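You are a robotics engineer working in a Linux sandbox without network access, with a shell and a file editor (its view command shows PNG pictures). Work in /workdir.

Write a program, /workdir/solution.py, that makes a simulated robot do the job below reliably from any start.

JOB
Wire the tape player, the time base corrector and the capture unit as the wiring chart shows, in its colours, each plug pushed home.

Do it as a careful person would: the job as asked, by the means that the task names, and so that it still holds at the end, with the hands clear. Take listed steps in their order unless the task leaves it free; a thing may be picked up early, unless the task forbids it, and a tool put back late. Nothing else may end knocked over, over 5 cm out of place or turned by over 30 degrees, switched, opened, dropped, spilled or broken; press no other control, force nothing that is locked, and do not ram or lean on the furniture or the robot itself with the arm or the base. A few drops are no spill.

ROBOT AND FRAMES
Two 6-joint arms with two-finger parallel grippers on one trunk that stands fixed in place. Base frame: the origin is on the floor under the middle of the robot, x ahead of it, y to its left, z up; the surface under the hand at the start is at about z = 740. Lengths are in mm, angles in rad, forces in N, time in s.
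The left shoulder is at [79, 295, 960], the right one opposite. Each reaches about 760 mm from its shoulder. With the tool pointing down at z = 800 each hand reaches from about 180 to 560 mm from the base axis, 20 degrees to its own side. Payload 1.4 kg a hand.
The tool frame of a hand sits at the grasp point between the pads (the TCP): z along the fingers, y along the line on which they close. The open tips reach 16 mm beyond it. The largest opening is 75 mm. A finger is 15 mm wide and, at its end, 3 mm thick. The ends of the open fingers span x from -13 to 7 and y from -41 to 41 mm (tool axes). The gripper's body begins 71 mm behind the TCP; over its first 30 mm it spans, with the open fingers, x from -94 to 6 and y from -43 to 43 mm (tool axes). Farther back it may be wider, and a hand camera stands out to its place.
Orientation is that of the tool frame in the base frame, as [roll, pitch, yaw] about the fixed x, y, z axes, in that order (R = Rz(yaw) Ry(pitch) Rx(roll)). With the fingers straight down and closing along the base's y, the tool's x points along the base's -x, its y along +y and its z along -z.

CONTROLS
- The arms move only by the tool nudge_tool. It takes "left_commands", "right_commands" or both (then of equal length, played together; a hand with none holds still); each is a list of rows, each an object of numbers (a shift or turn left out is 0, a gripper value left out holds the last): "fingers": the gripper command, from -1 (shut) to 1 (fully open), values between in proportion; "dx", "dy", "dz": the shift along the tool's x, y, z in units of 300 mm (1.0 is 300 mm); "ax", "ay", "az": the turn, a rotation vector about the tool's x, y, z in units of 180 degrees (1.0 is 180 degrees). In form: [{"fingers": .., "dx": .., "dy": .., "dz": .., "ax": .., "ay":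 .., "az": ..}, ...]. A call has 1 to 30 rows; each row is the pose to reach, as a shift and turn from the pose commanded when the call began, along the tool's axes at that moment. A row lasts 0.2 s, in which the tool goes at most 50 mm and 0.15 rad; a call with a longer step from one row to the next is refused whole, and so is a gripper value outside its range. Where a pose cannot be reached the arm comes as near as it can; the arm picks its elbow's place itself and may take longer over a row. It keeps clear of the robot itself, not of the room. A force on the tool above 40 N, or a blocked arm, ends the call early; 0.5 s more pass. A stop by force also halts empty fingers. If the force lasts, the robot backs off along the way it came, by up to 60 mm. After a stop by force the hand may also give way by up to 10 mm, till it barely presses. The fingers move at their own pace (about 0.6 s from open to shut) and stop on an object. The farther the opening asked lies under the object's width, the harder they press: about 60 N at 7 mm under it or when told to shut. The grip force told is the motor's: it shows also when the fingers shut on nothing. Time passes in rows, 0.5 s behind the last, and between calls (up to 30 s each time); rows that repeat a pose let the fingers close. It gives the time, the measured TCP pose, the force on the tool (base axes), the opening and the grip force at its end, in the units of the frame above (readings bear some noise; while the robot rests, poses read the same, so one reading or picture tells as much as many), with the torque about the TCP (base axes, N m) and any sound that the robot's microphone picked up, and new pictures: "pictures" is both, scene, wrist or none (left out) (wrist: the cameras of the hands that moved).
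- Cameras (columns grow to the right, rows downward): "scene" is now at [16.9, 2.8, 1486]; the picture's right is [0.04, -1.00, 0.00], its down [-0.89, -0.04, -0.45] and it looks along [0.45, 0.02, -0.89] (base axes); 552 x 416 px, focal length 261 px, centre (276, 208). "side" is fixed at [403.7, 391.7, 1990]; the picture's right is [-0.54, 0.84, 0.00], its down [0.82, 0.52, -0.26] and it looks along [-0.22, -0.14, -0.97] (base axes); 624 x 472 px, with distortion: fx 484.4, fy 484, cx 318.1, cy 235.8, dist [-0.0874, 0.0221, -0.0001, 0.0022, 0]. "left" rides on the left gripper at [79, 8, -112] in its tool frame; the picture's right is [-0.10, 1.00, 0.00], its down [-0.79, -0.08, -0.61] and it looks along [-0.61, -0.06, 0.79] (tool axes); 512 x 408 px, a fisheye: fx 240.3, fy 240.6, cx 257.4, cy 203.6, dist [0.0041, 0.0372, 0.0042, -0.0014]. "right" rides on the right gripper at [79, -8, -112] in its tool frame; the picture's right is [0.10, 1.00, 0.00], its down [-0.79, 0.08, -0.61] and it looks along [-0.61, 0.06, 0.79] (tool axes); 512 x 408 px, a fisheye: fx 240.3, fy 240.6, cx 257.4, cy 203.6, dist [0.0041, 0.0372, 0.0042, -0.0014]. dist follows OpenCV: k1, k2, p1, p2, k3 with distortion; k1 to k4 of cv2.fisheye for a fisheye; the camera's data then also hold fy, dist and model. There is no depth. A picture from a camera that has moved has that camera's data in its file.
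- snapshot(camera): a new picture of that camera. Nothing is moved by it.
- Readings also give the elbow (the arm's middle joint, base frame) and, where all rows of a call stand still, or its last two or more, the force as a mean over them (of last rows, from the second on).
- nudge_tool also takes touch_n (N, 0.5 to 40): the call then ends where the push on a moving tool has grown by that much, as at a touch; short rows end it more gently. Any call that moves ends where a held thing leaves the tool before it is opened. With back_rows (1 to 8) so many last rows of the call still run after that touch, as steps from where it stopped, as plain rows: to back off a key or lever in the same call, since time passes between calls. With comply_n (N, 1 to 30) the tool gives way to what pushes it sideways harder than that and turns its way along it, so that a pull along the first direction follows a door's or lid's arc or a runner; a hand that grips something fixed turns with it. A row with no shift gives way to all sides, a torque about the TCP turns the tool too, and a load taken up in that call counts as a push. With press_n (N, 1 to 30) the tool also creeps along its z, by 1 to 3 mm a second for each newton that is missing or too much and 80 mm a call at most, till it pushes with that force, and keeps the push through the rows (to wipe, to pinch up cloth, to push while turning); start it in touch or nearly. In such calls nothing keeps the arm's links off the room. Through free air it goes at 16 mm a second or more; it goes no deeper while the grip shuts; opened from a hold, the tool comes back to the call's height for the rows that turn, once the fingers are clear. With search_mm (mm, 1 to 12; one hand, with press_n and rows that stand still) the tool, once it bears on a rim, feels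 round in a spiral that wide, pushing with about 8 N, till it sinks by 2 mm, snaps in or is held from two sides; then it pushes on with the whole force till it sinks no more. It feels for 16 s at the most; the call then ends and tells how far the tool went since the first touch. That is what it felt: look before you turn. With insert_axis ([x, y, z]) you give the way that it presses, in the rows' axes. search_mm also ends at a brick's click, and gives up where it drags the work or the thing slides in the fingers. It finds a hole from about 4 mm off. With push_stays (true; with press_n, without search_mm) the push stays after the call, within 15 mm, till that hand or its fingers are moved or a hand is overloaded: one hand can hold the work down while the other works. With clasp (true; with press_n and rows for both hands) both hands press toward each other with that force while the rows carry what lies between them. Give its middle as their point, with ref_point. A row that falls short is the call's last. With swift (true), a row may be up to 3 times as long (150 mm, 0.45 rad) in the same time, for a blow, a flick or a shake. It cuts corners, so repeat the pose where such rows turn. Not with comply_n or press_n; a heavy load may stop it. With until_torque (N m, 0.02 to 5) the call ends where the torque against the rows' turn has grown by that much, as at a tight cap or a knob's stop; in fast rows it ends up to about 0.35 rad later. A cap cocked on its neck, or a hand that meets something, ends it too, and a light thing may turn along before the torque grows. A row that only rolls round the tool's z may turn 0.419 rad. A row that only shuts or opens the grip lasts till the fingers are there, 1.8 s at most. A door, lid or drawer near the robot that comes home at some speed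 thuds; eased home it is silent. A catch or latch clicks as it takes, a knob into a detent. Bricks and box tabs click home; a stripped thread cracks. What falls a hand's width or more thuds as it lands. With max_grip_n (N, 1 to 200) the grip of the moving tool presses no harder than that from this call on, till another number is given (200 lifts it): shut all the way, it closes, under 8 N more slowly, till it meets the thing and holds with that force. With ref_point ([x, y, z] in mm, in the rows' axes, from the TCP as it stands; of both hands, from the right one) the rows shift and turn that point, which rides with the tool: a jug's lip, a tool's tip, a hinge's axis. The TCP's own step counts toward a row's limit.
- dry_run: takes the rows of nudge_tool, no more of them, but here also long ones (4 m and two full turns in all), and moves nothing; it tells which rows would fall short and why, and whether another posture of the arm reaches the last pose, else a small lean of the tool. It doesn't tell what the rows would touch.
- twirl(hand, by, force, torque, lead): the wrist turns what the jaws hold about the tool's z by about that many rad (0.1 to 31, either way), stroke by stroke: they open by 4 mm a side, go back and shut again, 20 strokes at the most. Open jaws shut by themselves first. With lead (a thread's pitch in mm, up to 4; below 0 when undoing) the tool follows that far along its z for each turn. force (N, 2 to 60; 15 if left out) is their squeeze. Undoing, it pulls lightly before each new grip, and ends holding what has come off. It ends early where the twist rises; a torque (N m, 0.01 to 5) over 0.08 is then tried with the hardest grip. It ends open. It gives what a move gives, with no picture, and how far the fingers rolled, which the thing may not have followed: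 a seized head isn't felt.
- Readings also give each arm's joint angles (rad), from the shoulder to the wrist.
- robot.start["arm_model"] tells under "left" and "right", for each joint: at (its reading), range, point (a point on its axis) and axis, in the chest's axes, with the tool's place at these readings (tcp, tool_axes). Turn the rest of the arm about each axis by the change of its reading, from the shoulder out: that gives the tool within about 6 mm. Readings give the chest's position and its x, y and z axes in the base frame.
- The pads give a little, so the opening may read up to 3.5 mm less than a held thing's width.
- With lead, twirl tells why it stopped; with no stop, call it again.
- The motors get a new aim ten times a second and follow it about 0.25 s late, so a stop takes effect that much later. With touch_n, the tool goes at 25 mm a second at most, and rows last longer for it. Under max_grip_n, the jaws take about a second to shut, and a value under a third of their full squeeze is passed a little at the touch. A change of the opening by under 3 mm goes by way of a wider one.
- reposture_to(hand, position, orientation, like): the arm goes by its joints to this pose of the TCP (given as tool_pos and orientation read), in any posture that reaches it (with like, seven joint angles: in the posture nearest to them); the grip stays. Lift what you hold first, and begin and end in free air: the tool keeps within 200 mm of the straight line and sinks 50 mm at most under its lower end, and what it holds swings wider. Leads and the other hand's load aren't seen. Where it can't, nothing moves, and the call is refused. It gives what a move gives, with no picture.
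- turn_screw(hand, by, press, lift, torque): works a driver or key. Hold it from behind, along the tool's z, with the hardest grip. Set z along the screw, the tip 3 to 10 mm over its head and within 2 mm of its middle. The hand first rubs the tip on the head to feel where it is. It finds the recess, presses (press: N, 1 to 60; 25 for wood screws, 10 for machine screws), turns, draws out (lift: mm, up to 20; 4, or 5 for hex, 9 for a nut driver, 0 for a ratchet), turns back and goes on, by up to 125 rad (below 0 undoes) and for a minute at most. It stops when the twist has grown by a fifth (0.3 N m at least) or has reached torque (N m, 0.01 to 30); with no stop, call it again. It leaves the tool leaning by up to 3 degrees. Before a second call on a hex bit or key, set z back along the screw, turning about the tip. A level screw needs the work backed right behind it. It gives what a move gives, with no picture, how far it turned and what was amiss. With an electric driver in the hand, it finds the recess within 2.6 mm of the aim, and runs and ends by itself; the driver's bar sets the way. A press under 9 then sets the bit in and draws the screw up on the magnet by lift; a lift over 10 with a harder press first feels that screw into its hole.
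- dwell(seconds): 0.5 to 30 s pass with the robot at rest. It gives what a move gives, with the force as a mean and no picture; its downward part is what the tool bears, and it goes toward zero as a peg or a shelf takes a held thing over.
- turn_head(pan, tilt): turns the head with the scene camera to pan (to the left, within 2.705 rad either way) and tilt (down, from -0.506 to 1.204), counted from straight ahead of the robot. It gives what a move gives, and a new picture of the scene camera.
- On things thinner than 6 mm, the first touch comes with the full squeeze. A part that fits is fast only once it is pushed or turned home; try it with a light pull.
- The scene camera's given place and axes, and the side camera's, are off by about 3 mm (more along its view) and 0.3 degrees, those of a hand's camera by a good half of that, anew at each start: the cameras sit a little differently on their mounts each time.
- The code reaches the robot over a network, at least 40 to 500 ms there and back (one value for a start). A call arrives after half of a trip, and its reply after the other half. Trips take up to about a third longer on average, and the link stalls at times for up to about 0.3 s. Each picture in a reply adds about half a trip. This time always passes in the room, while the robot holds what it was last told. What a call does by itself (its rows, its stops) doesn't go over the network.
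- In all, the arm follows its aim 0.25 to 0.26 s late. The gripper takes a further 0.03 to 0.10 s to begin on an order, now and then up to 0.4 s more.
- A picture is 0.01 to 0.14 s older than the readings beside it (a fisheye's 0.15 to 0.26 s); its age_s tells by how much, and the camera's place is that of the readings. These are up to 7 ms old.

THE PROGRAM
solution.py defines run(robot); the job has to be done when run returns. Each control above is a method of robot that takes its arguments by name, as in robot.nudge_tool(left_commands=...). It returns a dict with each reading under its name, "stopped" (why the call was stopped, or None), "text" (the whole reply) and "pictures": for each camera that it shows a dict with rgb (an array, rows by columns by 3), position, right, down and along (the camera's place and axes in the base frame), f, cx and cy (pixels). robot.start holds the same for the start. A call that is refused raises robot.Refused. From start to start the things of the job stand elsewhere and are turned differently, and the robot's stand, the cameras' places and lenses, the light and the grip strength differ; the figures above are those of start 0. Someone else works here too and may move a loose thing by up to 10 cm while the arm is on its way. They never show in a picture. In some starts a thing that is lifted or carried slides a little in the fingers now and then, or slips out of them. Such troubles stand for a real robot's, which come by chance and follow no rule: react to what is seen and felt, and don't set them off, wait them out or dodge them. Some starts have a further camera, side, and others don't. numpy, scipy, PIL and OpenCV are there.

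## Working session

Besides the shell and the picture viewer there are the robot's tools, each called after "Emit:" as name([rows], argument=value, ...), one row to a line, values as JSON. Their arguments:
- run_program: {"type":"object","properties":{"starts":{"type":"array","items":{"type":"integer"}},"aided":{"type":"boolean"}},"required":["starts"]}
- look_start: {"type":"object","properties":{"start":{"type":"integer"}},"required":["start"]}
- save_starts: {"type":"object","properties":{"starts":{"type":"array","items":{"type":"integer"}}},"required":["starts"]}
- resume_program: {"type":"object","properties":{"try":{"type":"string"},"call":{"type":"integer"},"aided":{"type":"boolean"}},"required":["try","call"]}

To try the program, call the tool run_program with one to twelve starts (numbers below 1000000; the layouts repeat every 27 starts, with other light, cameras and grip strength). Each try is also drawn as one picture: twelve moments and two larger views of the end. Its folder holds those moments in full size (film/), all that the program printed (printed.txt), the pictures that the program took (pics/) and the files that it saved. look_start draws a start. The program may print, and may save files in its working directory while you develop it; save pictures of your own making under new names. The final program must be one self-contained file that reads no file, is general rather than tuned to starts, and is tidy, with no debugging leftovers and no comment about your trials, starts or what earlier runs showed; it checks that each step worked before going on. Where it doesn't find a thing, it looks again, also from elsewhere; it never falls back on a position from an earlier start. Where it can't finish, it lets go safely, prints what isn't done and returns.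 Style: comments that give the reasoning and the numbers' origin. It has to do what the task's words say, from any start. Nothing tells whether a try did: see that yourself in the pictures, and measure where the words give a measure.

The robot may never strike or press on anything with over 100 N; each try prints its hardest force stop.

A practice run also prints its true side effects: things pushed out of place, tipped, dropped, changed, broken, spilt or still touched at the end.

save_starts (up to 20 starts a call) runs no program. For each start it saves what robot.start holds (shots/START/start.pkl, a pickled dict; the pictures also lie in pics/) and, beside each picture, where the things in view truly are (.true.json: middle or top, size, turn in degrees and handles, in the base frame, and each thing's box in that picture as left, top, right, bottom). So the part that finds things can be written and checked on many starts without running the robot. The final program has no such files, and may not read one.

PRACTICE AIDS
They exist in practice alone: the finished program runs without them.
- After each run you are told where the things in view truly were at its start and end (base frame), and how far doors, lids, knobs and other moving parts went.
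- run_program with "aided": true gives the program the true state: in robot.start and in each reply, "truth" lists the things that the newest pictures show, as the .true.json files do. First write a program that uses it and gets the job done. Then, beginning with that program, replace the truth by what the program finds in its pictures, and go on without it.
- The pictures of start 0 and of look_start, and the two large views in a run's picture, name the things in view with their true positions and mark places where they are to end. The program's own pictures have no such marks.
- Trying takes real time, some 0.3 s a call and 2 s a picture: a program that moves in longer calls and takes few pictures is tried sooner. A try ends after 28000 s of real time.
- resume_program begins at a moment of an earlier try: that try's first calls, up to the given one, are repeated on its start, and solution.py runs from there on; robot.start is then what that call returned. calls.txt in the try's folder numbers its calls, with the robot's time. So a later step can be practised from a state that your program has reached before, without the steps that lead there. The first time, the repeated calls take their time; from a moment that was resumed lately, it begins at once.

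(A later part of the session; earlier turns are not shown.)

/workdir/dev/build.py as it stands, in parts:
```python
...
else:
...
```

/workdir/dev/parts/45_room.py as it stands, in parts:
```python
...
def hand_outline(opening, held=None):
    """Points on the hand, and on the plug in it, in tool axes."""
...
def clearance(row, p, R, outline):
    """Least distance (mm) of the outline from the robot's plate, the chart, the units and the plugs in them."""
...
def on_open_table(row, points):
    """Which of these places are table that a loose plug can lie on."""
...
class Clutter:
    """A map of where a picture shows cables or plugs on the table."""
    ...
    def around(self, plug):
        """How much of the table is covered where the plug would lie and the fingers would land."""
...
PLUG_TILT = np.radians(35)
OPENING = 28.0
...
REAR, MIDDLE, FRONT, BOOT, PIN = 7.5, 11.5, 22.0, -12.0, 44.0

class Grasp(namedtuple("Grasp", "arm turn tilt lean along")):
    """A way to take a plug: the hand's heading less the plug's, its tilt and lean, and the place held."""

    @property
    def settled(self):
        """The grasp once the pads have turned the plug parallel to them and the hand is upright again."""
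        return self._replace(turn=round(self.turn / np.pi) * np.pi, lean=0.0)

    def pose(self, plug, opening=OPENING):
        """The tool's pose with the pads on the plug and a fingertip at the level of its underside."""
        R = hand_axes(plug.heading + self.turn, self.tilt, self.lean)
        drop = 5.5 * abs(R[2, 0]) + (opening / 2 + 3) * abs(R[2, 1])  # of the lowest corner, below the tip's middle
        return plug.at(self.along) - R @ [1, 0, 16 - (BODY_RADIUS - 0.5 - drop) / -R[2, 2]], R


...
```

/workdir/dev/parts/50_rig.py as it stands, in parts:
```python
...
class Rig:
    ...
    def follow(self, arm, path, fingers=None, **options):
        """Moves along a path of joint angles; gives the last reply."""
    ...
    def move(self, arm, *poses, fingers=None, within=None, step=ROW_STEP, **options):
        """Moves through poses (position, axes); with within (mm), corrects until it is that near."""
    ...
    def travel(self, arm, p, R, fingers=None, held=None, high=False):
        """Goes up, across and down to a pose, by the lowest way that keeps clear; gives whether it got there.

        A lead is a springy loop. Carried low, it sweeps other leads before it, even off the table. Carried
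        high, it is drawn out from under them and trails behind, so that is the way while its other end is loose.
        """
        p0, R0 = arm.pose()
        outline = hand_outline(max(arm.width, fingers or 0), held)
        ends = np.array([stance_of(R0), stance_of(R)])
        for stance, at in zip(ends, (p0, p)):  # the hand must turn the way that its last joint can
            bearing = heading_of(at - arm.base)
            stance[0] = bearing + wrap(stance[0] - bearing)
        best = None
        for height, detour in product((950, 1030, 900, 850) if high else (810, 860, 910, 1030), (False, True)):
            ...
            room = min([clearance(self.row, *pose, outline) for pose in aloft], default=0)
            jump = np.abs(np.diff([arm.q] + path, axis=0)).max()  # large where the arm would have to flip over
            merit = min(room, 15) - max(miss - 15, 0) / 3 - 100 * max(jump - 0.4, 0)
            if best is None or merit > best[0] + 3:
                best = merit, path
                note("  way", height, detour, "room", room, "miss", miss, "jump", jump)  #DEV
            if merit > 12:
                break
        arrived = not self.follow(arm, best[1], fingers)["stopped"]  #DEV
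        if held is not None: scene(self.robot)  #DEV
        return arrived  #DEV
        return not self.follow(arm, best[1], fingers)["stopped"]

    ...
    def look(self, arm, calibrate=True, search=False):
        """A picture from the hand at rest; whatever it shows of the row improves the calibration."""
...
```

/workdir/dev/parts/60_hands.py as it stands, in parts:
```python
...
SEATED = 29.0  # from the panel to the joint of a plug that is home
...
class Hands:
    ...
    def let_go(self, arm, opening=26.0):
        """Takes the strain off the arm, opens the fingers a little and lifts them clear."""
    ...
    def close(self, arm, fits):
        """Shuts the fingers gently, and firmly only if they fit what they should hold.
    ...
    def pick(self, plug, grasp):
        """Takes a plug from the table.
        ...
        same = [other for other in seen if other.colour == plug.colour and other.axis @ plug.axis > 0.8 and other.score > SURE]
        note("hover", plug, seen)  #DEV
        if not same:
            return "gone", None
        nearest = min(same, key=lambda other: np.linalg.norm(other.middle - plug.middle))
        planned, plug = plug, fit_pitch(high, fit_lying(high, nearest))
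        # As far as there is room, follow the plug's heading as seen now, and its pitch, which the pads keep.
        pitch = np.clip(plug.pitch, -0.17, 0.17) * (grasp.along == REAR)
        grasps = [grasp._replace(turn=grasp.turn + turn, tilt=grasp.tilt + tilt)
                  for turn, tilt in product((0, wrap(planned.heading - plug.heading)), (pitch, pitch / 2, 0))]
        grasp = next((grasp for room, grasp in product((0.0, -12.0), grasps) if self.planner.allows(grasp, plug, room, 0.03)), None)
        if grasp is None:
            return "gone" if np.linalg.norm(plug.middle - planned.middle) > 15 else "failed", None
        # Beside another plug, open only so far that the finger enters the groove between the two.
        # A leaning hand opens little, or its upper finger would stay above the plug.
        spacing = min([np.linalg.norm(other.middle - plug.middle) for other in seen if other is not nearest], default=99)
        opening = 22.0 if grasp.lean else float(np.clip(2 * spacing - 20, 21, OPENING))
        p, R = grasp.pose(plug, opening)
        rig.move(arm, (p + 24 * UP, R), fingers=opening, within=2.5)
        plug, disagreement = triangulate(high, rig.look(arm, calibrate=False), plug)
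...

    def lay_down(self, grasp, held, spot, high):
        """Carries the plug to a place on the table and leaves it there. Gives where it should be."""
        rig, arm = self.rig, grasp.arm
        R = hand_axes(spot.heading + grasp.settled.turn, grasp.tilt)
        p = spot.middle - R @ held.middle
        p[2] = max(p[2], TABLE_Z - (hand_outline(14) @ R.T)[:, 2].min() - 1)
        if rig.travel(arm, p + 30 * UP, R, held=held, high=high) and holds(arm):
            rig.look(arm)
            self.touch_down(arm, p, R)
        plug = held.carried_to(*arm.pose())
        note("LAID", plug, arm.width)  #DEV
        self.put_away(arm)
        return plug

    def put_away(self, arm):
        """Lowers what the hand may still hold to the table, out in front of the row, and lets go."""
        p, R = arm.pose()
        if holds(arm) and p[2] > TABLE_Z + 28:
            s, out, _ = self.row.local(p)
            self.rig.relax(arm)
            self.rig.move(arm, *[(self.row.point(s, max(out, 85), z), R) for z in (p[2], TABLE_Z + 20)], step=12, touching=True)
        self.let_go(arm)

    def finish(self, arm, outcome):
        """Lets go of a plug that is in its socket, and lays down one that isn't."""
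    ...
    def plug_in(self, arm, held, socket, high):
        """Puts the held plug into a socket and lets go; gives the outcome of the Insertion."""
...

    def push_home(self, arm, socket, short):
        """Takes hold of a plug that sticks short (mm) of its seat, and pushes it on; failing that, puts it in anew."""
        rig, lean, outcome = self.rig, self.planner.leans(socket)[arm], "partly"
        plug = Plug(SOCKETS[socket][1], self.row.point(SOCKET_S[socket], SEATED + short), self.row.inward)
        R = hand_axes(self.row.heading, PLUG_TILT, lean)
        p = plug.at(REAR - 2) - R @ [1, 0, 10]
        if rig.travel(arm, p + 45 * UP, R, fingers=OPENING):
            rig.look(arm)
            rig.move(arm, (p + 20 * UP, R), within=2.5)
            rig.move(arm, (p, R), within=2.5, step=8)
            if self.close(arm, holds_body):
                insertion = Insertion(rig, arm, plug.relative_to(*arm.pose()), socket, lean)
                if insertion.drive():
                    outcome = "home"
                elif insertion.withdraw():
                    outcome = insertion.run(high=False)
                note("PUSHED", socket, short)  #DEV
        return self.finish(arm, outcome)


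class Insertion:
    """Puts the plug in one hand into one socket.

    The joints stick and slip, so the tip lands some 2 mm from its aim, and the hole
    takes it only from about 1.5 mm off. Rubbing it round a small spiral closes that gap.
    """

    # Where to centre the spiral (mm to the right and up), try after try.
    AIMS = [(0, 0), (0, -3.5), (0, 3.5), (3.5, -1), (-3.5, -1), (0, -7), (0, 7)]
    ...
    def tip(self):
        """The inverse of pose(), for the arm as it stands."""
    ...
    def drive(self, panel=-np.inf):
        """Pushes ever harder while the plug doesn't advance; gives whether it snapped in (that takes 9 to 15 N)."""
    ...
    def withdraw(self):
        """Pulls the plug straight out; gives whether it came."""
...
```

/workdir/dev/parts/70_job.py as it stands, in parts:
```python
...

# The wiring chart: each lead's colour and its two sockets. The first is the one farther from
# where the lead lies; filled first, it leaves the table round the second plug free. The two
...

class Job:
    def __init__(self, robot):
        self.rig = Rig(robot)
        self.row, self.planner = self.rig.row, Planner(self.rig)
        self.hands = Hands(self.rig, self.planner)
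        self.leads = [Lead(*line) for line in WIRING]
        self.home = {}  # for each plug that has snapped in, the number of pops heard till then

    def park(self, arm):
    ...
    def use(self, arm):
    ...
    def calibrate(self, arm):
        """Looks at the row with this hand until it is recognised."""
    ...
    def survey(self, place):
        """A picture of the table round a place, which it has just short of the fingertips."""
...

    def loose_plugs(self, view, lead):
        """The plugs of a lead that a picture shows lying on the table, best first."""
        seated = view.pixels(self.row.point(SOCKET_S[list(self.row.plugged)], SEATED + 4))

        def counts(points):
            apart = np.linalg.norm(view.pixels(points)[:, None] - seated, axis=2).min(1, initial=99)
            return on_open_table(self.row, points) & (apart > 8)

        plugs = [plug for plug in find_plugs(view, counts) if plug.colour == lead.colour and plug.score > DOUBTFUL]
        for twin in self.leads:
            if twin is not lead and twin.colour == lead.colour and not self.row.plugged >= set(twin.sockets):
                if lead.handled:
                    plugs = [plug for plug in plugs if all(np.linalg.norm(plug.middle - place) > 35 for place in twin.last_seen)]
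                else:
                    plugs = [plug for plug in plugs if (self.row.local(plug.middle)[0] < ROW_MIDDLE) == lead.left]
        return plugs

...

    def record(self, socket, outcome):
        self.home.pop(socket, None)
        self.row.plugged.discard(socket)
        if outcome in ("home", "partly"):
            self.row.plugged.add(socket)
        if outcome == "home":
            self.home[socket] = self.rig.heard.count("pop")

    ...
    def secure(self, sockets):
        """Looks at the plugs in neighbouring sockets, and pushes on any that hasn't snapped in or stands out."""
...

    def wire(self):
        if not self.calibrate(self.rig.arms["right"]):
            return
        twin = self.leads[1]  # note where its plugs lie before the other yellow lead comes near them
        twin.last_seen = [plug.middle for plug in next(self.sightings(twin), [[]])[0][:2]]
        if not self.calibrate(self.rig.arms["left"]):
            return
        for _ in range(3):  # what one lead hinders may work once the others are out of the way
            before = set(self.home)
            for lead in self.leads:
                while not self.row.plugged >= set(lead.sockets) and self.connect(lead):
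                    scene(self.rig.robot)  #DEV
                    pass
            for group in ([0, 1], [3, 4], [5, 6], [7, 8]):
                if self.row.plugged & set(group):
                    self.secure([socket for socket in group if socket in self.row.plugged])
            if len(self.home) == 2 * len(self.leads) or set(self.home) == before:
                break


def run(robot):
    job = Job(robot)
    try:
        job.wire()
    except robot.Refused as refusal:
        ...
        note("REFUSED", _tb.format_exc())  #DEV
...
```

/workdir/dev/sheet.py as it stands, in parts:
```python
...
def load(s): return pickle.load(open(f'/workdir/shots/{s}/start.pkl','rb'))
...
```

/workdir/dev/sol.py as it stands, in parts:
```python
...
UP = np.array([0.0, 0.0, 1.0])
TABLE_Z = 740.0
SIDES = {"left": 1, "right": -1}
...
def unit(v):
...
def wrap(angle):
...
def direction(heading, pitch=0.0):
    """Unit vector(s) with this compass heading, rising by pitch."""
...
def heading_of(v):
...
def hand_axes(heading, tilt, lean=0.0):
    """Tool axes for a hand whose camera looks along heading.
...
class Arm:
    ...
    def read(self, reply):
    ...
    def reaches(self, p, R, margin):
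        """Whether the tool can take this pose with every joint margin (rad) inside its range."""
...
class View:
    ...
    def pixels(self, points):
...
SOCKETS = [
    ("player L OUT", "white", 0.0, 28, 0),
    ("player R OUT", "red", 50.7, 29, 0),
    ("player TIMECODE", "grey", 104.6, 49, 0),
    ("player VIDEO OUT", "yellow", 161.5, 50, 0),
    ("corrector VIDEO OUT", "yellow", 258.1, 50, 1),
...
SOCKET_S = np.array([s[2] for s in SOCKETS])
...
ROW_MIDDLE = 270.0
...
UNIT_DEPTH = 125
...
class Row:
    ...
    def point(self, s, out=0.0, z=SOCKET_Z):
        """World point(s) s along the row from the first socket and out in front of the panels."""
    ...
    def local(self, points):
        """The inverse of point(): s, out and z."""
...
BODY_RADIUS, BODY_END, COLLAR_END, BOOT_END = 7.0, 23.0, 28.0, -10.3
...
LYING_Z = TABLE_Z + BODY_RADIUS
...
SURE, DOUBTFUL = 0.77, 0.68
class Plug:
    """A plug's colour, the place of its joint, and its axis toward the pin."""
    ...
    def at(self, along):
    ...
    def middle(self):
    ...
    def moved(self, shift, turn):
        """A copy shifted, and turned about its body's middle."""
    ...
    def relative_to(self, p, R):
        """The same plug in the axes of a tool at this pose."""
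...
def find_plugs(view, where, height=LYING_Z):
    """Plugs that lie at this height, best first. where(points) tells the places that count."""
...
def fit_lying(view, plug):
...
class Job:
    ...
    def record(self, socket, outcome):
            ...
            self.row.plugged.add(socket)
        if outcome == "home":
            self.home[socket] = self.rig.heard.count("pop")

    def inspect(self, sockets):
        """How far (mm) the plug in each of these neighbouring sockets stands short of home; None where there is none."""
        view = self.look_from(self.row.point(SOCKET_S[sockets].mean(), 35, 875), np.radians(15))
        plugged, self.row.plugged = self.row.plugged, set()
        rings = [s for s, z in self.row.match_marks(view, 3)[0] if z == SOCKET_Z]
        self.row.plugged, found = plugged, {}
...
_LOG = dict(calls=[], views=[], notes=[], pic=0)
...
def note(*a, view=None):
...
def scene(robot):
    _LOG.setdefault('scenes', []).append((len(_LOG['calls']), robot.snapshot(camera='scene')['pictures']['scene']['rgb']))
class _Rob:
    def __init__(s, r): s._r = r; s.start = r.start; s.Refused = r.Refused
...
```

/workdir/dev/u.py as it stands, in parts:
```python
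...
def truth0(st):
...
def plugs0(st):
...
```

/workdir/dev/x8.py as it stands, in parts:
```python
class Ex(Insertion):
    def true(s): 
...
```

```bash
cd /workdir/dev; cp -r parts parts017; python - <<'E'
import re
p='parts/45_room.py'; s=open(p).read()
i=s.index('class Grasp(')
s=s[:i]+'''class Grasp(namedtuple("Grasp", "arm turn tilt lean along room", defaults=[6.0])):
    """A way to take a plug: the hand's heading less the plug's, its tilt and lean, the place held, and mm to spare."""

    @property
    def settled(self):
        """The grasp once the pads have turned the plug parallel to them and the hand is upright again."""
        return Grasp(self.arm, round(self.turn / np.pi) * np.pi, self.tilt, 0.0, self.along)

    @property
    def risk(self):
        """0 for a plain grasp on the body; about 1 for each thing that makes grasps fail now and then."""
        return 4 * abs(self.lean) + (6 - self.room) / 8 + 0.5 * (not 0 < self.along < BODY_END)

    def pose(self, plug, opening=OPENING):
        """The tool's pose with the pads on the plug and a fingertip at the level of its underside."""
        R = hand_axes(plug.heading + self.turn, self.tilt, self.lean)
        drop = 5.5 * abs(R[2, 0]) + (opening / 2 + 3) * abs(R[2, 1])  # of the lowest corner, below the tip's middle
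        return plug.at(self.along) - R @ [1, 0, 16 - (BODY_RADIUS - 0.5 - drop) / -R[2, 2]], R


# Where a plug is to go: its socket, the clutter on the way, the place that its cable comes from and how far it reaches.
Errand = namedtuple("Errand", "socket clutter source reach")


def hoisting_pose(arm, place, length):
    """The hand's pose that has a lead of this length hanging 40 mm clear over a place; None if that is out of reach.

    The arm only gets so high with the fingers slanting upward, and then the cable leaves them straight down.
    """
    p = np.r_[place[:2], TABLE_Z + length + 40]
    for tilt in np.radians([120, 135, 105, 90]):
        R = hand_axes(heading_of(p - arm.base), tilt)
        if arm.reaches(p, R, 0.03):
            return p, R
    return None


class Planner:
    """Chooses how to take a plug, and where to put it down if no hand can plug it in from there.

    The last joint turns only 118 degrees either way, and the long leads cross from one
    arm's reach to the other's; so many plugs have to be laid down once on their way.
    """

    def __init__(self, rig):
        self.row, self.arms = rig.row, list(rig.arms.values())
        self.outline = hand_outline(OPENING)

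    def allows(self, grasp, plug, margin=0.1):
        """Whether the hand can come down on the plug with this much joint margin (rad)."""
        p, R = grasp.pose(plug)
        return (all(clearance(self.row, p + rise * UP, R, self.outline) > grasp.room for rise in (0, 40, 80))
                and grasp.arm.reaches(p, R, margin) and grasp.arm.reaches(p + 90 * UP, R, 0.0))

    def leans(self, socket):
        """For each arm that reaches the socket, the least lean with which it does; the best arm first."""
        found = {}
        place = self.row.point(SOCKET_S[socket])
        for lean, arm in product(np.radians([0, 12, 24]), sorted(self.arms, key=lambda a: -a.sign * place[1])):
            R = hand_axes(self.row.heading, PLUG_TILT, -arm.sign * lean)
            if arm not in found and all(arm.reaches(place + 11 * UP - out * self.row.inward, R, 0.15) for out in (15, 90)):
                found[arm] = -arm.sign * lean
        return found

    def direct(self, plug, arms, turns=(0, -6, 6, -12, 12)):
        """A grasp after which one of these arms can put the plug in, or None."""
        grasps = (Grasp(arm, turn, PLUG_TILT, 0.0, REAR) for turn in np.radians(turns) for arm in arms)
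        return next((grasp for grasp in grasps if self.allows(grasp, plug)), None)

    def any_grasps(self, plug, along, room, arms, flips):
        """The ways to take the plug at this place along it, the plainest first."""
        grasps = []
        for lean, turn in ((0, 0), (0, -12), (0, 12), (0, -25), (0, 25), *product((10, -10, 18, -18), (0, -20, 20))):
            for tilt, flip, arm in product((15, -8, 35), flips, arms):
                grasp = Grasp(arm, *np.radians([flip + turn, tilt, lean]), along, room)
                if all(other.settled != grasp.settled for other in grasps) and self.allows(grasp, plug):
                    grasps.append(grasp)
        return grasps

    def resting_place(self, colour, grasps, errand):
        """One of the grasps, and a free place where it can lay the plug for a direct grasp; or None."""
        goal, arms, spots = self.row.point(SOCKET_S[errand.socket], 120), list(self.leans(errand.socket)), []
        for out, y, turn in product((85, 105, 130, 155), np.arange(-325, 326, 25), np.radians([0, -35, 35, -65, 65])):
            joint = self.row.point(self.row.local([0, y, 0])[0], out, LYING_Z)
            spot = Plug(colour, joint, direction(self.row.heading + turn))
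            # Once let go, the plug swings most of the way into line with its stiff cable.
            swing = np.clip(wrap(heading_of(joint - errand.source) - self.row.heading), -1.5, 1.5) - turn
            if np.linalg.norm(joint - errand.source) < errand.reach and abs(swing) < 1.7:
                cost = 12 * errand.clutter.around(spot) + np.linalg.norm(joint - goal) / 300 + 0.4 * abs(swing)
                spots.append((cost + abs(out - 120) / 150, spot, swing))
        least, best = np.inf, None
        for cost, spot, swing in sorted(spots, key=lambda s: s[0]):
            if cost + min(grasp.risk for grasp in grasps) > least:
                break
            grasp = next((grasp for grasp in grasps if self.allows(grasp.settled, spot)), None)
            if grasp:
                cost += grasp.risk + 0.8 * sum(not self.direct(spot.moved(0, part * swing * UP), arms, (0,)) for part in (0, 0.8))
                if cost < least:
                    least, best = cost, (grasp, spot)
        return best

    def plan(self, plug, errand, failures, rooms, hoister=None):
        """A grasp and the place to lay the plug down (None: plug it in); or None if it can't be taken.

        After failures at this plug, such as a cable lying across it, other places along it are tried.
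        An arm that is to hoist the lead must have the cable behind its fingers, or it would fall over them.
        """
        arms, flips = ([hoister], [0]) if hoister else (self.arms, [0, 180])
        grasp = self.direct(plug, [arm for arm in self.leans(errand.socket) if arm in arms]) if failures < 1 else None
        if grasp:
            return grasp, None
        for room, along in product(rooms, np.roll([MIDDLE, BOOT, PIN if plug.length > PIN else FRONT], -failures)):
            grasps = self.any_grasps(plug, along, room, arms, flips)
            plan = grasps and self.resting_place(plug.colour, grasps, errand)
            if plan:
                return plan
        return None
'''
open(p,'w').write(s)

p='parts/60_hands.py'; s=open(p).read()
s=s.replace('''        grasps = [grasp._replace(turn=grasp.turn + turn, tilt=grasp.tilt + tilt)
                  for turn, tilt in product((0, wrap(planned.heading - plug.heading)), (pitch, pitch / 2, 0))]
        grasp = next((grasp for room, grasp in product((0.0, -12.0), grasps) if self.planner.allows(grasp, plug, room, 0.03)), None)
''','''        ways = product((0.0, min(grasp.room, 0) - 4), (0, wrap(planned.heading - plug.heading)), (pitch, pitch / 2, 0))
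        grasps = (grasp._replace(room=room, turn=grasp.turn + turn, tilt=grasp.tilt + tilt) for room, turn, tilt in ways)
        grasp = next((grasp for grasp in grasps if self.planner.allows(grasp, plug, 0.03)), None)
''')
s=s.replace('''    def lay_down(self, grasp, held, spot, high):''','''    def hoist(self, arm, top, axes):
        """Lifts a whole lead by the plug in the hand, and lowers it till its other plug leans on the table.

        That frees it from under other leads, and lands the loose plug well away from the table's edge.
        """
        p, R = arm.pose()
        self.rig.move(arm, (np.r_[p[:2], 980], R), (top, axes))
        probe(self.rig, "TOP", arm)  #DEV
        self.rig.move(arm, (top - 90 * UP, axes), step=3.4)  # slowly: a swinging plug then touches down in mid-swing
        probe(self.rig, "LOW", arm)  #DEV

    def lay_down(self, grasp, held, spot, high):''')
s=s.replace("max(out, 85)","max(out, 115)")
i=s.index('    def push_home('); j=s.index('class Insertion:')
s=s[:i]+'''    def take_plugged(self, arm, socket, short):
        """Takes hold of a plug that sticks in a socket, short (mm) of its seat; gives its Insertion, or None."""
        rig, lean = self.rig, self.planner.leans(socket)[arm]
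        plug = Plug(SOCKETS[socket][1], self.row.point(SOCKET_S[socket], SEATED + short), self.row.inward)
        R = hand_axes(self.row.heading, PLUG_TILT, lean)
        p = plug.at(REAR - 2) - R @ [1, 0, 10]
        if rig.travel(arm, p + 45 * UP, R, fingers=OPENING):
            rig.look(arm)
            rig.move(arm, (p + 20 * UP, R), within=2.5)
            rig.move(arm, (p, R), within=2.5, step=8)
            if self.close(arm, holds_body):
                return Insertion(rig, arm, plug.relative_to(*arm.pose()), socket, lean)
        return None

    def push_home(self, arm, socket, short):
        """Pushes on a plug that sticks short (mm) of its seat; failing that, puts it in anew."""
        insertion, outcome = self.take_plugged(arm, socket, short), "partly"
        if insertion and insertion.drive():
            outcome = "home"
        elif insertion and insertion.withdraw():
            outcome = insertion.run(high=False)
        note("PUSHED", socket, short)  #DEV
        return self.finish(arm, outcome)

    def unplug(self, arm, socket):
        """Pulls a plug out; gives its pose in the hand, or None if it stays where it is."""
        insertion = self.take_plugged(arm, socket, 0)
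        if insertion and insertion.withdraw():
            self.rig.move(arm, insertion.pose(0, max(insertion.tip()[1], 30), 5))
            return insertion.held
        self.let_go(arm)
        return None


'''+s[j:]
open(p,'w').write(s)

p='parts/50_rig.py'; s=open(p).read()
s=s.replace('''        arrived = not self.follow(arm, best[1], fingers)["stopped"]  #DEV
        if held is not None: scene(self.robot)  #DEV
        return arrived  #DEV
''','')
s=s.replace('''        A lead is a springy loop. Carried low, it sweeps other leads before it, even off the table. Carried
        high, it is drawn out from under them and trails behind, so that is the way while its other end is loose.
''','''        A lead is a springy loop. Carried low, it sweeps other leads before it, even off the table.
        Carried high, it trails behind; so that is the way while its other end is loose.
''')
open(p,'w').write(s)

p='parts/70_job.py'; s=open(p).read()
i=s.index('# The wiring chart'); j=s.index('class Job:')
s=s[:i]+'''# The wiring chart: each lead's colour and its sockets from left to right. The short leads go
# first, for they lie on top. Then the half of the table where the lead is looked for first,
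# which also tells the two yellow leads apart.
WIRING = [("yellow", "player VIDEO OUT", "corrector VIDEO IN", "left"),
          ("yellow", "corrector VIDEO OUT", "capture VIDEO IN", "right"),
          ("red", "player R OUT", "capture R IN", "right"),
          ("white", "player L OUT", "capture L IN", "left")]
LENGTHS = {"yellow": 477.0, "red": 700.0, "white": 700.0}  # from one plug's joint to the other's tip
SOCKET_NAMES = [s[0] for s in SOCKETS]


class Lead:
    """A lead, and what is known of how it lies."""

    def __init__(self, colour, left, right, side):
        self.colour, self.length, self.sockets = colour, LENGTHS[colour], [SOCKET_NAMES.index(n) for n in (left, right)]
        self.side = SIDES[side]  # where its trailing plug lies
        self.leading = self.trailing = None  # places of the plug that goes in first, and of the other
        self.failed, self.refuted = [], []  # places where a grasp failed, and where a plug turned out to be none

    def far_socket(self, side):
        """The socket to fill first, so that the lead is drawn out along the table and its other plug lies free."""
        return self.sockets[side > 0]

    def distance(self, place):
        return min(np.linalg.norm((place - end)[:2]) for end in (self.leading, self.trailing) if end is not None)


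def count_near(places, plug):
    return sum(np.linalg.norm(plug.middle - place) < 15 for place in places)


'''+s[j:]
i=s.index('    def loose_plugs('); j=s.index('    def record(')
s=s[:i]+'''    def anchors(self, lead):
        return [socket for socket in lead.sockets if socket in self.row.plugged]

    def loose_plugs(self, view, lead):
        """The plugs of a lead that a picture shows lying on the table, best first."""
        seated = view.pixels(self.row.point(SOCKET_S[list(self.row.plugged)], SEATED + 4))

        def counts(points):
            apart = np.linalg.norm(view.pixels(points)[:, None] - seated, axis=2).min(1, initial=99)
            return on_open_table(self.row, points) & (apart > 8)

        twins = [twin for twin in self.leads if twin.colour == lead.colour and len(self.anchors(twin)) < 2]
        return [plug for plug in find_plugs(view, counts)
                if plug.colour == lead.colour and plug.score > DOUBTFUL and on_open_table(self.row, plug.at(COLLAR_END))
                and min(twins, key=lambda twin: twin.distance(plug.middle)) is lead]

    def sightings(self, lead):
        """Yields a lead's loose plugs with the picture that shows them, looking from ever more places."""
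        anchored = bool(self.anchors(lead))
        places = [(20, 220), (150, 100), (350, 130), (-60, 20), (200, 200), (500, 130), (380, 220), (620, 130)]
        places = [self.row.point(s if lead.side > 0 else 540 - s, out) for s, out in places[:3 if anchored else None]]
        doubtful = []
        for place in [lead.leading] * (lead.leading is not None and not anchored) + [lead.trailing] + places:
            view = self.survey(place)
            plugs = self.loose_plugs(view, lead)
            note("survey", place, plugs)  #DEV
            sure = [plug for plug in plugs if plug.score > SURE + 0.03 and count_near(lead.refuted, plug) < 2]
            if sure:
                yield [fit_lying(view, plug) for plug in sure[:3]], view
            doubtful += [(plug, view) for plug in plugs if plug not in sure and not count_near(lead.refuted, plug)]
        if len(lead.refuted) < (1 if anchored else 4):
            for plug, view in sorted(doubtful, key=lambda d: -d[0].score):
                yield [fit_lying(view, plug)], view  # the hand looks again from close by before it takes anything

    def landing(self, lead, side, out):
        """Where to land a hoisted lead's loose plug, so that little slack is left once the far socket is filled."""
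        return self.row.point(SOCKET_S[lead.far_socket(side)] - side * 0.78 * lead.length, np.clip(out, 90, 145), TABLE_Z)

    def plan_for(self, lead, plug, clutter, rooms):
        """How to move one plug of a lead on: (plug, grasp, spot, socket, landing or None); or None."""
        failures, anchors = count_near(lead.failed, plug), self.anchors(lead)
        s, out, _ = self.row.local(plug.middle)
        socket, source, ways = lead.far_socket(lead.side), lead.trailing, [(None, None)]
        if failures > 2:
            return None
        if anchors:
            socket, source = sum(lead.sockets) - anchors[0], self.row.point(SOCKET_S[anchors[0]], 60)
        elif lead.leading is None or lead.distance(plug.middle) < np.linalg.norm((plug.middle - lead.leading)[:2]):
            source = self.landing(lead, lead.side, out)
            ways = [(arm, source) for arm in self.planner.arms
                    if arm.sign * plug.middle[1] > -40 and hoisting_pose(arm, source, lead.length)] + ways
        for hoister, landing in ways:
            # The cable's bends at both plugs take up some 130 mm of its length.
            plan = self.planner.plan(plug, Errand(socket, clutter, source, lead.length - 130), failures, rooms, hoister)
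            if plan:
                return (plug, *plan, socket, landing)
        return None

    def choose(self, lead):
        """Looks for the lead's loose plugs, and gives the best plan for one of them, or None."""
        anchored = bool(self.anchors(lead))

        def cost(plan):
            plug, grasp, _, _, landing = plan
            if anchored or lead.leading is not None:  # go on with the plug last handled
                return np.linalg.norm(plug.middle - (lead.trailing if anchored else lead.leading))
            # With the inner plug ahead, the lead's own curve turns both plugs toward the panels.
            return grasp.risk + count_near(lead.failed, plug) + 2 * (landing is None) + self.row.local(plug.middle)[1] / 40

        cramped = []
        for plugs, view in self.sightings(lead):
            clutter = Clutter(view)
            if anchored:
                plugs = [min(plugs, key=lambda plug: np.linalg.norm(plug.middle - lead.trailing))]
            plans = [self.plan_for(lead, plug, clutter, (6.0, -2.0)) for plug in plugs[:2]]
            if any(plans):
                return min(filter(None, plans), key=cost)
            cramped += [(plug, clutter) for plug in plugs if not anchored]
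        # The hand's outline is drawn some 5 mm too large. Use that up only if there is no other way.
        return next(filter(None, (self.plan_for(lead, plug, clutter, [-9.0]) for plug, clutter in cramped[:4])), None)

    def deliver(self, lead, grasp, held, spot, socket, landing):
        """Takes the held plug to its socket, or to a spot on the way there."""
        arm, loose = grasp.arm, not self.anchors(lead)
        lead.failed, lead.refuted = [], []
        if landing is not None:
            self.hands.hoist(arm, *hoisting_pose(arm, landing, lead.length))
            lead.trailing = landing + 45 * unit(self.row.point(SOCKET_S[socket], 120, TABLE_Z) - landing)
        if spot is not None:
            place = self.hands.lay_down(grasp, held, spot, high=loose).middle
        else:
            outcome = self.hands.plug_in(arm, held, socket, high=loose)
            place = arm.pose()[0]
            self.record(socket, outcome)
            if outcome == "partly":
                self.secure([socket])
        if loose:
            lead.leading = place
            probe(self.rig, "END", arm)  #DEV
        else:
            lead.trailing = place

    def advance(self, lead):
        """Tries to move a loose plug of the lead on; gives False if there is none that a hand can take."""
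        plan = self.choose(lead)
        if not plan:
            return False
        plug, grasp, spot, socket, landing = plan
        note("PLAN", socket, plug, np.round(self.row.local(plug.middle)[:2]), grasp.arm.side, np.degrees(grasp[1:4]), grasp.along, spot, "room", grasp.room, "HOIST" * (landing is not None))  #DEV
        self.use(grasp.arm)
        outcome, held = self.hands.pick(plug, grasp)
        if outcome == "held":
            self.deliver(lead, grasp, held, spot, socket, landing)
        else:
            note("PICK FAILED", outcome)  #DEV
            (lead.failed if outcome == "failed" else lead.refuted).append(plug.middle)
        return True

    def retrieve(self, lead):
        """Gets back a plug that hangs over the table's edge or lies out of reach, by hoisting the lead by its other end."""
        for anchor, side in product(self.anchors(lead), (lead.side, -lead.side)):
            landing, socket = self.landing(lead, side, 120), lead.far_socket(side)
            for arm in self.planner.leans(anchor):
                grasp, spot = Grasp(arm, 0.0, PLUG_TILT, 0.0, REAR), None
                if not hoisting_pose(arm, landing, lead.length):
                    continue
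                if arm not in self.planner.leans(socket):
                    clutter = Clutter(self.survey(self.row.point(ROW_MIDDLE, 130)))
                    plan = self.planner.resting_place(lead.colour, [grasp], Errand(socket, clutter, landing, lead.length - 130))
                    if not plan:
                        continue
                    spot = plan[1]
                note("HAUL", anchor, arm.side, "to", socket, spot)  #DEV
                self.use(arm)
                held = self.hands.unplug(arm, anchor)
                if held:
                    self.record(anchor, "missed")
                    lead.side = side
                    self.deliver(lead, grasp, held, spot, socket, landing)
                else:
                    self.secure([anchor])
                return True
        return False

    def connect(self, lead):
        """Plugs in both ends of a lead, as far as that can be done in a dozen moves."""
        retrievals = 0
        for _ in range(12):
            if len(self.anchors(lead)) == 2:
                break
            if not self.advance(lead):
                retrievals += 1
                if retrievals > 2 or not self.retrieve(lead):
                    break

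'''+s[j:]
i=s.index('    def wire('); j=s.index('def run(')
s=s[:i]+'''    def wire(self):
        if not all(self.calibrate(self.rig.arms[side]) for side in ("right", "left")):
            return
        for lead in self.leads:
            lead.trailing = self.row.point(ROW_MIDDLE - 260 * lead.side, 130)
        for _ in range(3):  # what one lead hinders may work once the others are out of the way
            before = set(self.home)
            for lead in self.leads:
                self.connect(lead)
            for group in ([0, 1], [3, 4], [5, 6], [7, 8]):
                if self.row.plugged & set(group):
                    self.secure([socket for socket in group if socket in self.row.plugged])
            if len(self.home) == 2 * len(self.leads) or set(self.home) == before:
                break


'''+s[j:]
open(p,'w').write(s)
E
python - <<'E'
import json
print(json.load(open('/workdir/shots/7/pics/000_scene.true.json'))['things'][:30:4])
E
```

```text
[{'name': 'white lead', 'centre': [354.0, -47.0, 742.0], 'corners': [[388.0, -190.0, 742.0], [415.0, -182.0, 742.0], [320.0, 111.0, 747.0], [280.0, 97.0, 747.0]], 'top_z': 747.0, 'box': [303, 185, 343, 232]}, {'name': 'red plug', 'centre': [390.0, -336.0, 747.0], 'size': [14.0, 14.0, 68.0], 'yaw': -155.0, 'tilt': 90, 'foot_top_z': [740.0, 754.0]}, {'name': 'yellow plug', 'centre': [414.0, 192.0, 747.0], 'size': [14.0, 14.0, 48.0], 'yaw': -163.0, 'tilt': 90, 'foot_top_z': [740.0, 754.0], 'box': [243, 227, 252, 239]}]
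```

```bash
cd /workdir/dev; grep -n "def " parts/70_job.py parts/60_hands.py | cut -c1-110; grep -n "probe\|scene(" parts/*.py devlog.py | cut -c1-120; grep -n "^def hoisting_pose\|^Errand" parts/45_room.py
```

```text
parts/70_job.py:19:    def __init__(self, colour, left, right, side):
parts/70_job.py:25:    def far_socket(self, side):
parts/70_job.py:29:    def distance(self, place):
parts/70_job.py:33:def count_near(places, plug):
parts/70_job.py:38:    def __init__(self, robot):
parts/70_job.py:45:    def park(self, arm):
parts/70_job.py:52:    def use(self, arm):
parts/70_job.py:57:    def calibrate(self, arm):
parts/70_job.py:66:    def look_from(self, p, tilt):
parts/70_job.py:78:    def survey(self, place):
parts/70_job.py:82:    def anchors(self, lead):
parts/70_job.py:85:    def loose_plugs(self, view, lead):
parts/70_job.py:89:        def counts(points):
parts/70_job.py:98:    def sightings(self, lead):
parts/70_job.py:116:    def landing(self, lead, side, out):
parts/70_job.py:120:    def plan_for(self, lead, plug, clutter, rooms):
parts/70_job.py:140:    def choose(self, lead):
parts/70_job.py:144:        def cost(plan):
parts/70_job.py:163:    def deliver(self, lead, grasp, held, spot, socket, landing):
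parts/70_job.py:184:    def advance(self, lead):
parts/70_job.py:200:    def retrieve(self, lead):
parts/70_job.py:226:    def connect(self, lead):
parts/70_job.py:237:    def record(self, socket, outcome):
parts/70_job.py:245:    def inspect(self, sockets):
parts/70_job.py:263:    def secure(self, sockets):
parts/70_job.py:283:    def wire(self):
parts/70_job.py:299:def run(robot):
parts/60_hands.py:11:def holds(arm):
parts/60_hands.py:15:def holds_body(arm):
parts/60_hands.py:19:def plugs_near(view, plug, radius):
parts/60_hands.py:23:def refit_held(view, held):
parts/60_hands.py:42:    def __init__(self, rig, planner):
parts/60_hands.py:45:    def let_go(self, arm, opening=26.0):
parts/60_hands.py:52:    def close(self, arm, fits):
parts/60_hands.py:66:    def touch_down(self, arm, p, R):
parts/60_hands.py:71:    def pick(self, plug, grasp):
parts/60_hands.py:124:    def hoist(self, arm, top, axes):
parts/60_hands.py:135:    def lay_down(self, grasp, held, spot, high):
parts/60_hands.py:149:    def put_away(self, arm):
parts/60_hands.py:158:    def finish(self, arm, outcome):
parts/60_hands.py:167:    def plug_in(self, arm, held, socket, high):
parts/60_hands.py:171:    def take_plugged(self, arm, socket, short):
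parts/60_hands.py:185:    def push_home(self, arm, socket, short):
parts/60_hands.py:195:    def unplug(self, arm, socket):
parts/60_hands.py:217:    def __init__(self, rig, arm, held, socket, lean):
parts/60_hands.py:222:    def snapped(self):
parts/60_hands.py:226:    def pose(self, right, gap, up):
parts/60_hands.py:232:    def tip(self):
parts/60_hands.py:237:    def true_gap(self):
parts/60_hands.py:240:    def push(self, stages):
parts/60_hands.py:245:    def press(self, step, *forces):
parts/60_hands.py:252:    def land(self, right, up):
parts/60_hands.py:267:    def rub(self, right, up):
parts/60_hands.py:277:    def square(self):
parts/60_hands.py:285:    def drive(self, panel=-np.inf):
parts/60_hands.py:297:    def withdraw(self):
parts/60_hands.py:305:    def run(self, high):
parts/60_hands.py:131:        probe(self.rig, "TOP", arm)  #DEV
parts/60_hands.py:133:        probe(self.rig, "LOW", arm)  #DEV
parts/70_job.py:180:            probe(self.rig, "END", arm)  #DEV
devlog.py:13:def scene(robot):
96:Errand = namedtuple("Errand", "socket clutter source reach")
99:def hoisting_pose(arm, place, length):
```

```bash
cd /workdir/dev; python - <<'E'
p='parts/70_job.py'; s=open(p).read()
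s=s.replace('''        anchored = bool(self.anchors(lead))
        places = [(20, 220), (150, 100), (350, 130), (-60, 20), (200, 200), (500, 130), (380, 220), (620, 130)]
        places = [self.row.point(s if lead.side > 0 else 540 - s, out) for s, out in places[:3 if anchored else None]]
        doubtful = []
        for place in [lead.leading] * (lead.leading is not None and not anchored) + [lead.trailing] + places:
''','''        anchored = bool(self.anchors(lead))
        near = SOCKET_S[lead.far_socket(-lead.side)]
        ways = [(-60, 210), (100, 150), (-120, 70), (250, 130), (0, 30), (200, 220), (400, 130), (550, 130)]
        places = [self.row.point(near + lead.side * way, out) for way, out in ways[:4 if anchored else None]]
        doubtful = []
        for place in [lead.leading] * (lead.leading is not None and not anchored) + [lead.trailing] + places:
''')
s=s.replace('''        if outcome == "home":
            self.home[socket] = self.rig.heard.count("pop")
''','''        if outcome == "home":
            self.home[socket] = self.rig.heard.count("pop")
        for lead in self.leads:
            if socket in lead.sockets and len(self.anchors(lead)) == 1:
                lead.side = 1 if self.anchors(lead)[0] == lead.sockets[1] else -1
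                if socket not in self.row.plugged:
                    lead.trailing = self.row.point(SOCKET_S[socket], 90)
''')
open(p,'w').write(s)
p='devlog.py'; s=open(p).read()
i=s.index('def scene('); j=s.index('class _Rob')
s=s[:i]+'''def probe(rig, tag, arm):
    if 'truth' not in rig.robot.start: return
    r = rig.robot.snapshot(camera='scene'); t = r.get('truth', []); t = t.get('things', []) if isinstance(t, dict) else t
    pl = [(x['name'][0], *np.round(rig.row.local(np.array(x['centre']))).astype(int).tolist(), x.get('yaw'), x.get('tilt')) for x in t if 'plug' in x['name']]
    _LOG.setdefault('probes', []).append((tag, len(_LOG['calls']), np.array(rig.row.local(arm.pose()[0])), pl, r['pictures']['scene']['rgb']))
    note('PROBE', tag, np.round(rig.row.local(arm.pose()[0])), [p for p in pl if not (770 < p[3] < 780 and p[2] < 25)])
'''+s[j:]
open(p,'w').write(s)
E
python build.py --lib; cat > h2.py <<'E'
import pickle,time,sys
from u import *
from sol import *
import sol
class Stub:
    def __init__(s,st): s.start=st
class NoClutter:
    def around(s,p): return 0.0
for n in map(int,sys.argv[1:]):
    st=pickle.load(open(f'/workdir/shots/{n}/start.pkl','rb')); job=Job(Stub(st)); row=job.row
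    T=truth0(n); S={t['name']:np.array(t['centre']) for t in T if 'plug' not in t['name'] and 'lead' not in t['name']}
    if n==int(sys.argv[1]) and len(sys.argv)==2: print(S)
    c=[v for k,v in S.items() if 'corrector' in k and 'socket' not in k][0]
    row.place=np.array([c[0]-UNIT_DEPTH/2,c[1]+294-270,0.])
    P=[Plug(col,cc-d*(14 if col=='yellow' else 24),d) for col,cc,d in plugs0(n)]
    o=[]
    for lead in job.leads:
        lead.trailing=row.point(ROW_MIDDLE-260*lead.side,130)
        for pl in sorted(P,key=lambda p:row.local(p.middle)[1]):
            s,out,_=row.local(pl.middle)
            if pl.colour!=lead.colour or (s<270)!=(lead.side>0): continue
            t=time.time(); r=job.plan_for(lead,pl,NoClutter(),(6.,-2.))
            d='None' if not r else f"{r[1].arm.side[0]}{'H' if r[4] is not None else '-'} r{r[1].risk:.1f}"+(f">{row.local(r[2].joint)[0]:.0f},h{np.degrees(r[2].heading):.0f}" if r[2] else '')
            o.append(f"{lead.colour[0]}{out:.0f}:{d}({time.time()-t:.0f}s)")
        row.plugged|=set(lead.sockets)
    print(n,np.round(row.place[:2]),*o,flush=True)
E
python h2.py 7 | cut -c1-900
```

```text
{}Traceback (most recent call last):
  File "/workdir/dev/h2.py", line 13, in <module>
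    c=[v for k,v in S.items() if 'corrector' in k and 'socket' not in k][0]
      ~~~~~~~~~~~~~~~~~~~~~~~~~~~~~~~~~~~~~~~~~~~~~~~~~~~~~~~~~~~~~~~~~~^^^
IndexError: list index out of range
```

```bash
cd /workdir/dev; python - <<'E'
import pickle
from u import *
r=pickle.load(open('rows.pkl','rb')); print(type(r), str(r)[:600])
print({t['name'] for t in truth0(7)})
E
grep -n "row.place\|rows" p1.py pg.py | head
```

```text
<class 'dict'> {0: array([443.13,  41.97,   0.02]), 2: array([476.03,  45.32,  -0.  ]), 7: array([ 474.19, -103.75,    0.06]), 8: array([ 422.88, -109.72,   -0.02])}
{'yellow plug', 'red plug', 'red lead', 'white lead', 'white plug', 'yellow lead'}
pg.py:2:V,rows,P=pickle.load(open('ba2.pkl','rb'))
```

```bash
cd /workdir/dev; python - <<'E'
import pickle,glob,re
R={}
for f in sorted(glob.glob('/workdir/runs/01[4-7]_start*/log.pkl')):
    n=int(re.search(r'start(\d+)',f).group(1))%27
    if n in R: continue
    L=pickle.load(open(f,'rb')); R[n]=L['views'][-1]['row_place']; del L
pickle.dump(R,open('rows27.pkl','wb')); print(sorted(R))
E
python - <<'E'
s=open('/workdir/dev/h2.py').read()
i=s.index("    T=truth0"); j=s.index("    P=[Plug")
s=s[:i]+"    row.place=pickle.load(open('rows27.pkl','rb'))[n]\n"+s[j:]
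open('/workdir/dev/h2.py','w').write(s)
E
(python h2.py 0 1 2 3 4 5 6 7 8 9 10 > /tmp/a.txt &  python h2.py 11 12 13 16 17 20 22 23 24 26 > /tmp/b.txt; wait); cat /tmp/a.txt /tmp/b.txt | cut -c1-260
```

```text
[0, 1, 2, 3, 4, 5, 6, 7, 8, 9, 10, 11, 12, 13, 16, 17, 20, 22, 23, 24, 26]
0 [438.  45.] y94:lH r0.0>282,h-64(0s) y131:lH r0.0(0s) y93:rH r0.0(0s) y134:rH r0.0(0s) r110:rH r0.0>357,h36(2s) r152:rH r0.0>357,h36(2s) w175:lH r0.0(0s) w217:lH r0.0(0s)
1 [535.   2.] y12:lH r2.3>198,h-65(0s) y53:lH r0.0(0s) y164:rH r0.0>298,h65(0s) y201:rH r0.0>298,h65(0s) r44:rH r0.0>98,h65(0s) r82:rH r0.0>98,h65(0s) w169:lH r0.0>448,h-65(0s) w210:lH r0.0>448,h-65(0s)
2 [481.  51.] y38:lH r0.7>298,h-65(0s) y75:lH r0.0(0s) y76:rH r0.0(0s) y118:rH r0.0(0s) r43:rH r0.7>323,h35(2s) r96:rH r0.0>98,h65(0s) w223:lH r0.0>323,h-65(0s) w227:lH r0.0>423,h-65(0s)
3 [484. -48.] y62:lH r0.0(0s) y99:lH r0.0(0s) y126:rH r0.0(0s) y167:rH r0.0(0s) r6:rH r0.0>122,h65(0s) r48:rH r0.0(0s) w194:lH r0.0>447,h-65(0s) w233:lH r0.7>447,h-65(2s)
4 [535.  -3.] y58:lH r0.0(0s) y99:lH r0.0>294,h-65(0s) y193:rH r0.0(0s) y235:rH r0.0(0s) r-30:rH r0.0>194,h65(2s) r12:rH r0.0>194,h65(2s) w178:lH r0.0>444,h-65(0s) w219:lH r0.0>444,h-65(0s)
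5 [431.  46.] y36:lH r0.7>292,h-65(0s) y73:lH r0.0(0s) y167:rH r0.0>292,h65(0s) y202:l- r0.0(0s) r-16:rH r0.0>167,h65(1s) r38:rH r0.0>67,h65(0s) w119:lH r0.0(0s) w158:lH r0.0(0s)
6 [536.  47.] y51:lH r0.0(0s) y91:lH r0.0>293,h-65(0s) y136:rH r0.0(0s) y179:rH r0.0(0s) r87:rH r0.0>393,h35(2s) r125:l- r0.7>143,h65(3s) w193:lH r0.0>493,h-65(0s) w235:lH r0.0>493,h-65(0s)
7 [ 484. -100.] y69:lH r0.0>269,h-65(0s) y106:r- r0.0>294,h-65(1s) y167:rH r0.0(0s) y206:rH r0.0(0s) r54:rH r0.0>69,h65(0s) r100:rH r0.0(0s) w172:lH r0.0>119,h-35(2s) w212:lH r0.0>119,h-35(2s)
8 [ 433. -101.] y58:lH r0.0>292,h-65(0s) y98:lH r0.0>192,h-65(0s) y129:rH r0.0(0s) y166:rH r0.0(0s) r33:rH r0.0>42,h65(0s) r45:rH r0.0>42,h65(0s) w165:lH r1.3>417,h-65(0s) w207:lH r0.0>317,h-65(1s)
9 [536.  99.] y54:lH r0.0(0s) y93:lH r0.0(0s) y69:rH r0.0>297,h65(0s) y105:rH r0.0>297,h65(0s) r72:rH r0.0>197,h65(1s) r113:rH r0.0>197,h65(1s) w175:lH r0.0(0s) w217:lH r0.0(0s)
10 [487.  46.] y73:lH r0.0(0s) y112:lH r0.0(0s) y121:rH r0.0>293,h65(0s) y163:rH r0.0(0s) r30:rH r1.3>218,h65(2s) r71:rH r0.0>93,h65(0s) w171:lH r0.0(0s) w214:lH r0.0(0s)
11 [485. -51.] y89:lH r0.0(0s) y130:lH r0.0>294,h-65(0s) y186:rH r0.0(0s) y227:rH r0.0(0s) r18:rH r0.0>119,h65(0s) r52:rH r0.0>119,h65(0s) w173:lH r0.0>444,h-65(0s) w214:lH r0.0>444,h-65(0s)
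12 [481.  43.] y46:lH r0.0(0s) y88:lH r0.0(0s) y189:rH r0.0>289,h65(0s) y217:rH r0.0>314,h65(0s) r75:rH r0.5>64,h65(0s) r111:rH r0.0>89,h65(0s) w172:lH r0.0(0s) w212:lH r0.0(0s)
13 [486.  53.] y73:lH r0.0(0s) y111:lH r0.0>299,h-65(0s) y151:rH r0.0>324,h65(0s) y194:rH r0.0>324,h65(0s) r19:rH r1.8>74,h65(0s) r69:rH r0.0>99,h65(0s) w187:lH r0.0(0s) w230:lH r0.0(0s)
16 [538. -50.] y97:lH r0.0(0s) y136:lH r0.0(0s) y188:rH r0.0(0s) y227:rH r0.0>291,h65(0s) r66:rH r0.7>41,h35(0s) r98:rH r0.0>41,h35(0s) w221:lH r0.0>166,h-35(2s) w253:lH r0.0>391,h-65(1s)
17 [ 433. -105.] y69:lH r0.0(0s) y110:r- r0.0>287,h-65(1s) y115:rH r0.0(0s) y150:rH r0.0(0s) r-19:rH r0.0>62,h65(0s) r9:rH r0.0>62,h65(0s) w173:lH r0.0>312,h-65(2s) w214:lH r0.0>187,h-65(2s)
20 [483.  48.] y80:lH r0.0(0s) y119:lH r0.0(0s) y184:rH r0.0(0s) y223:rH r0.0(0s) r14:rH r0.0>218,h65(2s) r57:rH r0.0>93,h65(0s) w185:lH r0.0(0s) w228:lH r0.0(0s)
22 [485. -54.] y78:lH r0.0>290,h-65(0s) y117:lH r0.5>240,h-65(0s) y175:rH r0.0(0s) y213:rH r0.0(0s) r18:rH r0.0>115,h65(0s) r50:rH r0.0>40,h65(0s) w232:lH r0.0>315,h-65(2s) w238:lH r0.0>315,h-65(2s)
23 [435.  -3.] y87:lH r0.0(0s) y127:lH r0.0(0s) y179:rH r0.0>289,h65(0s) y218:rH r0.0>289,h65(0s) r21:rH r0.0>114,h65(0s) r58:rH r0.0>114,h65(0s) w177:lH r0.0(0s) w220:lH r0.0>414,h-65(0s)
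24 [533.   1.] y48:lH r0.0(0s) y89:lH r0.0(0s) y116:rH r0.0(0s) y153:rH r0.0(0s) r76:rH r0.0>91,h66(0s) r118:rH r0.0>91,h66(0s) w183:lH r0.0>466,h-64(0s) w225:lH r0.0>466,h-64(0s)
26 [537.  -4.] y71:lH r0.0(0s) y112:lH r0.0(0s) y170:rH r0.0>294,h65(0s) y210:rH r0.0>294,h65(0s) r63:rH r0.0>194,h65(1s) r100:rH r0.0>194,h65(1s) w187:lH r0.0>444,h-65(0s) w227:lH r0.0>444,h-65(0s)
```

```bash
cd /workdir/dev; python build.py; python -m pyflakes ../solution.py 2>&1 | head
```

```text
python3.13: No module named pyflakes
```

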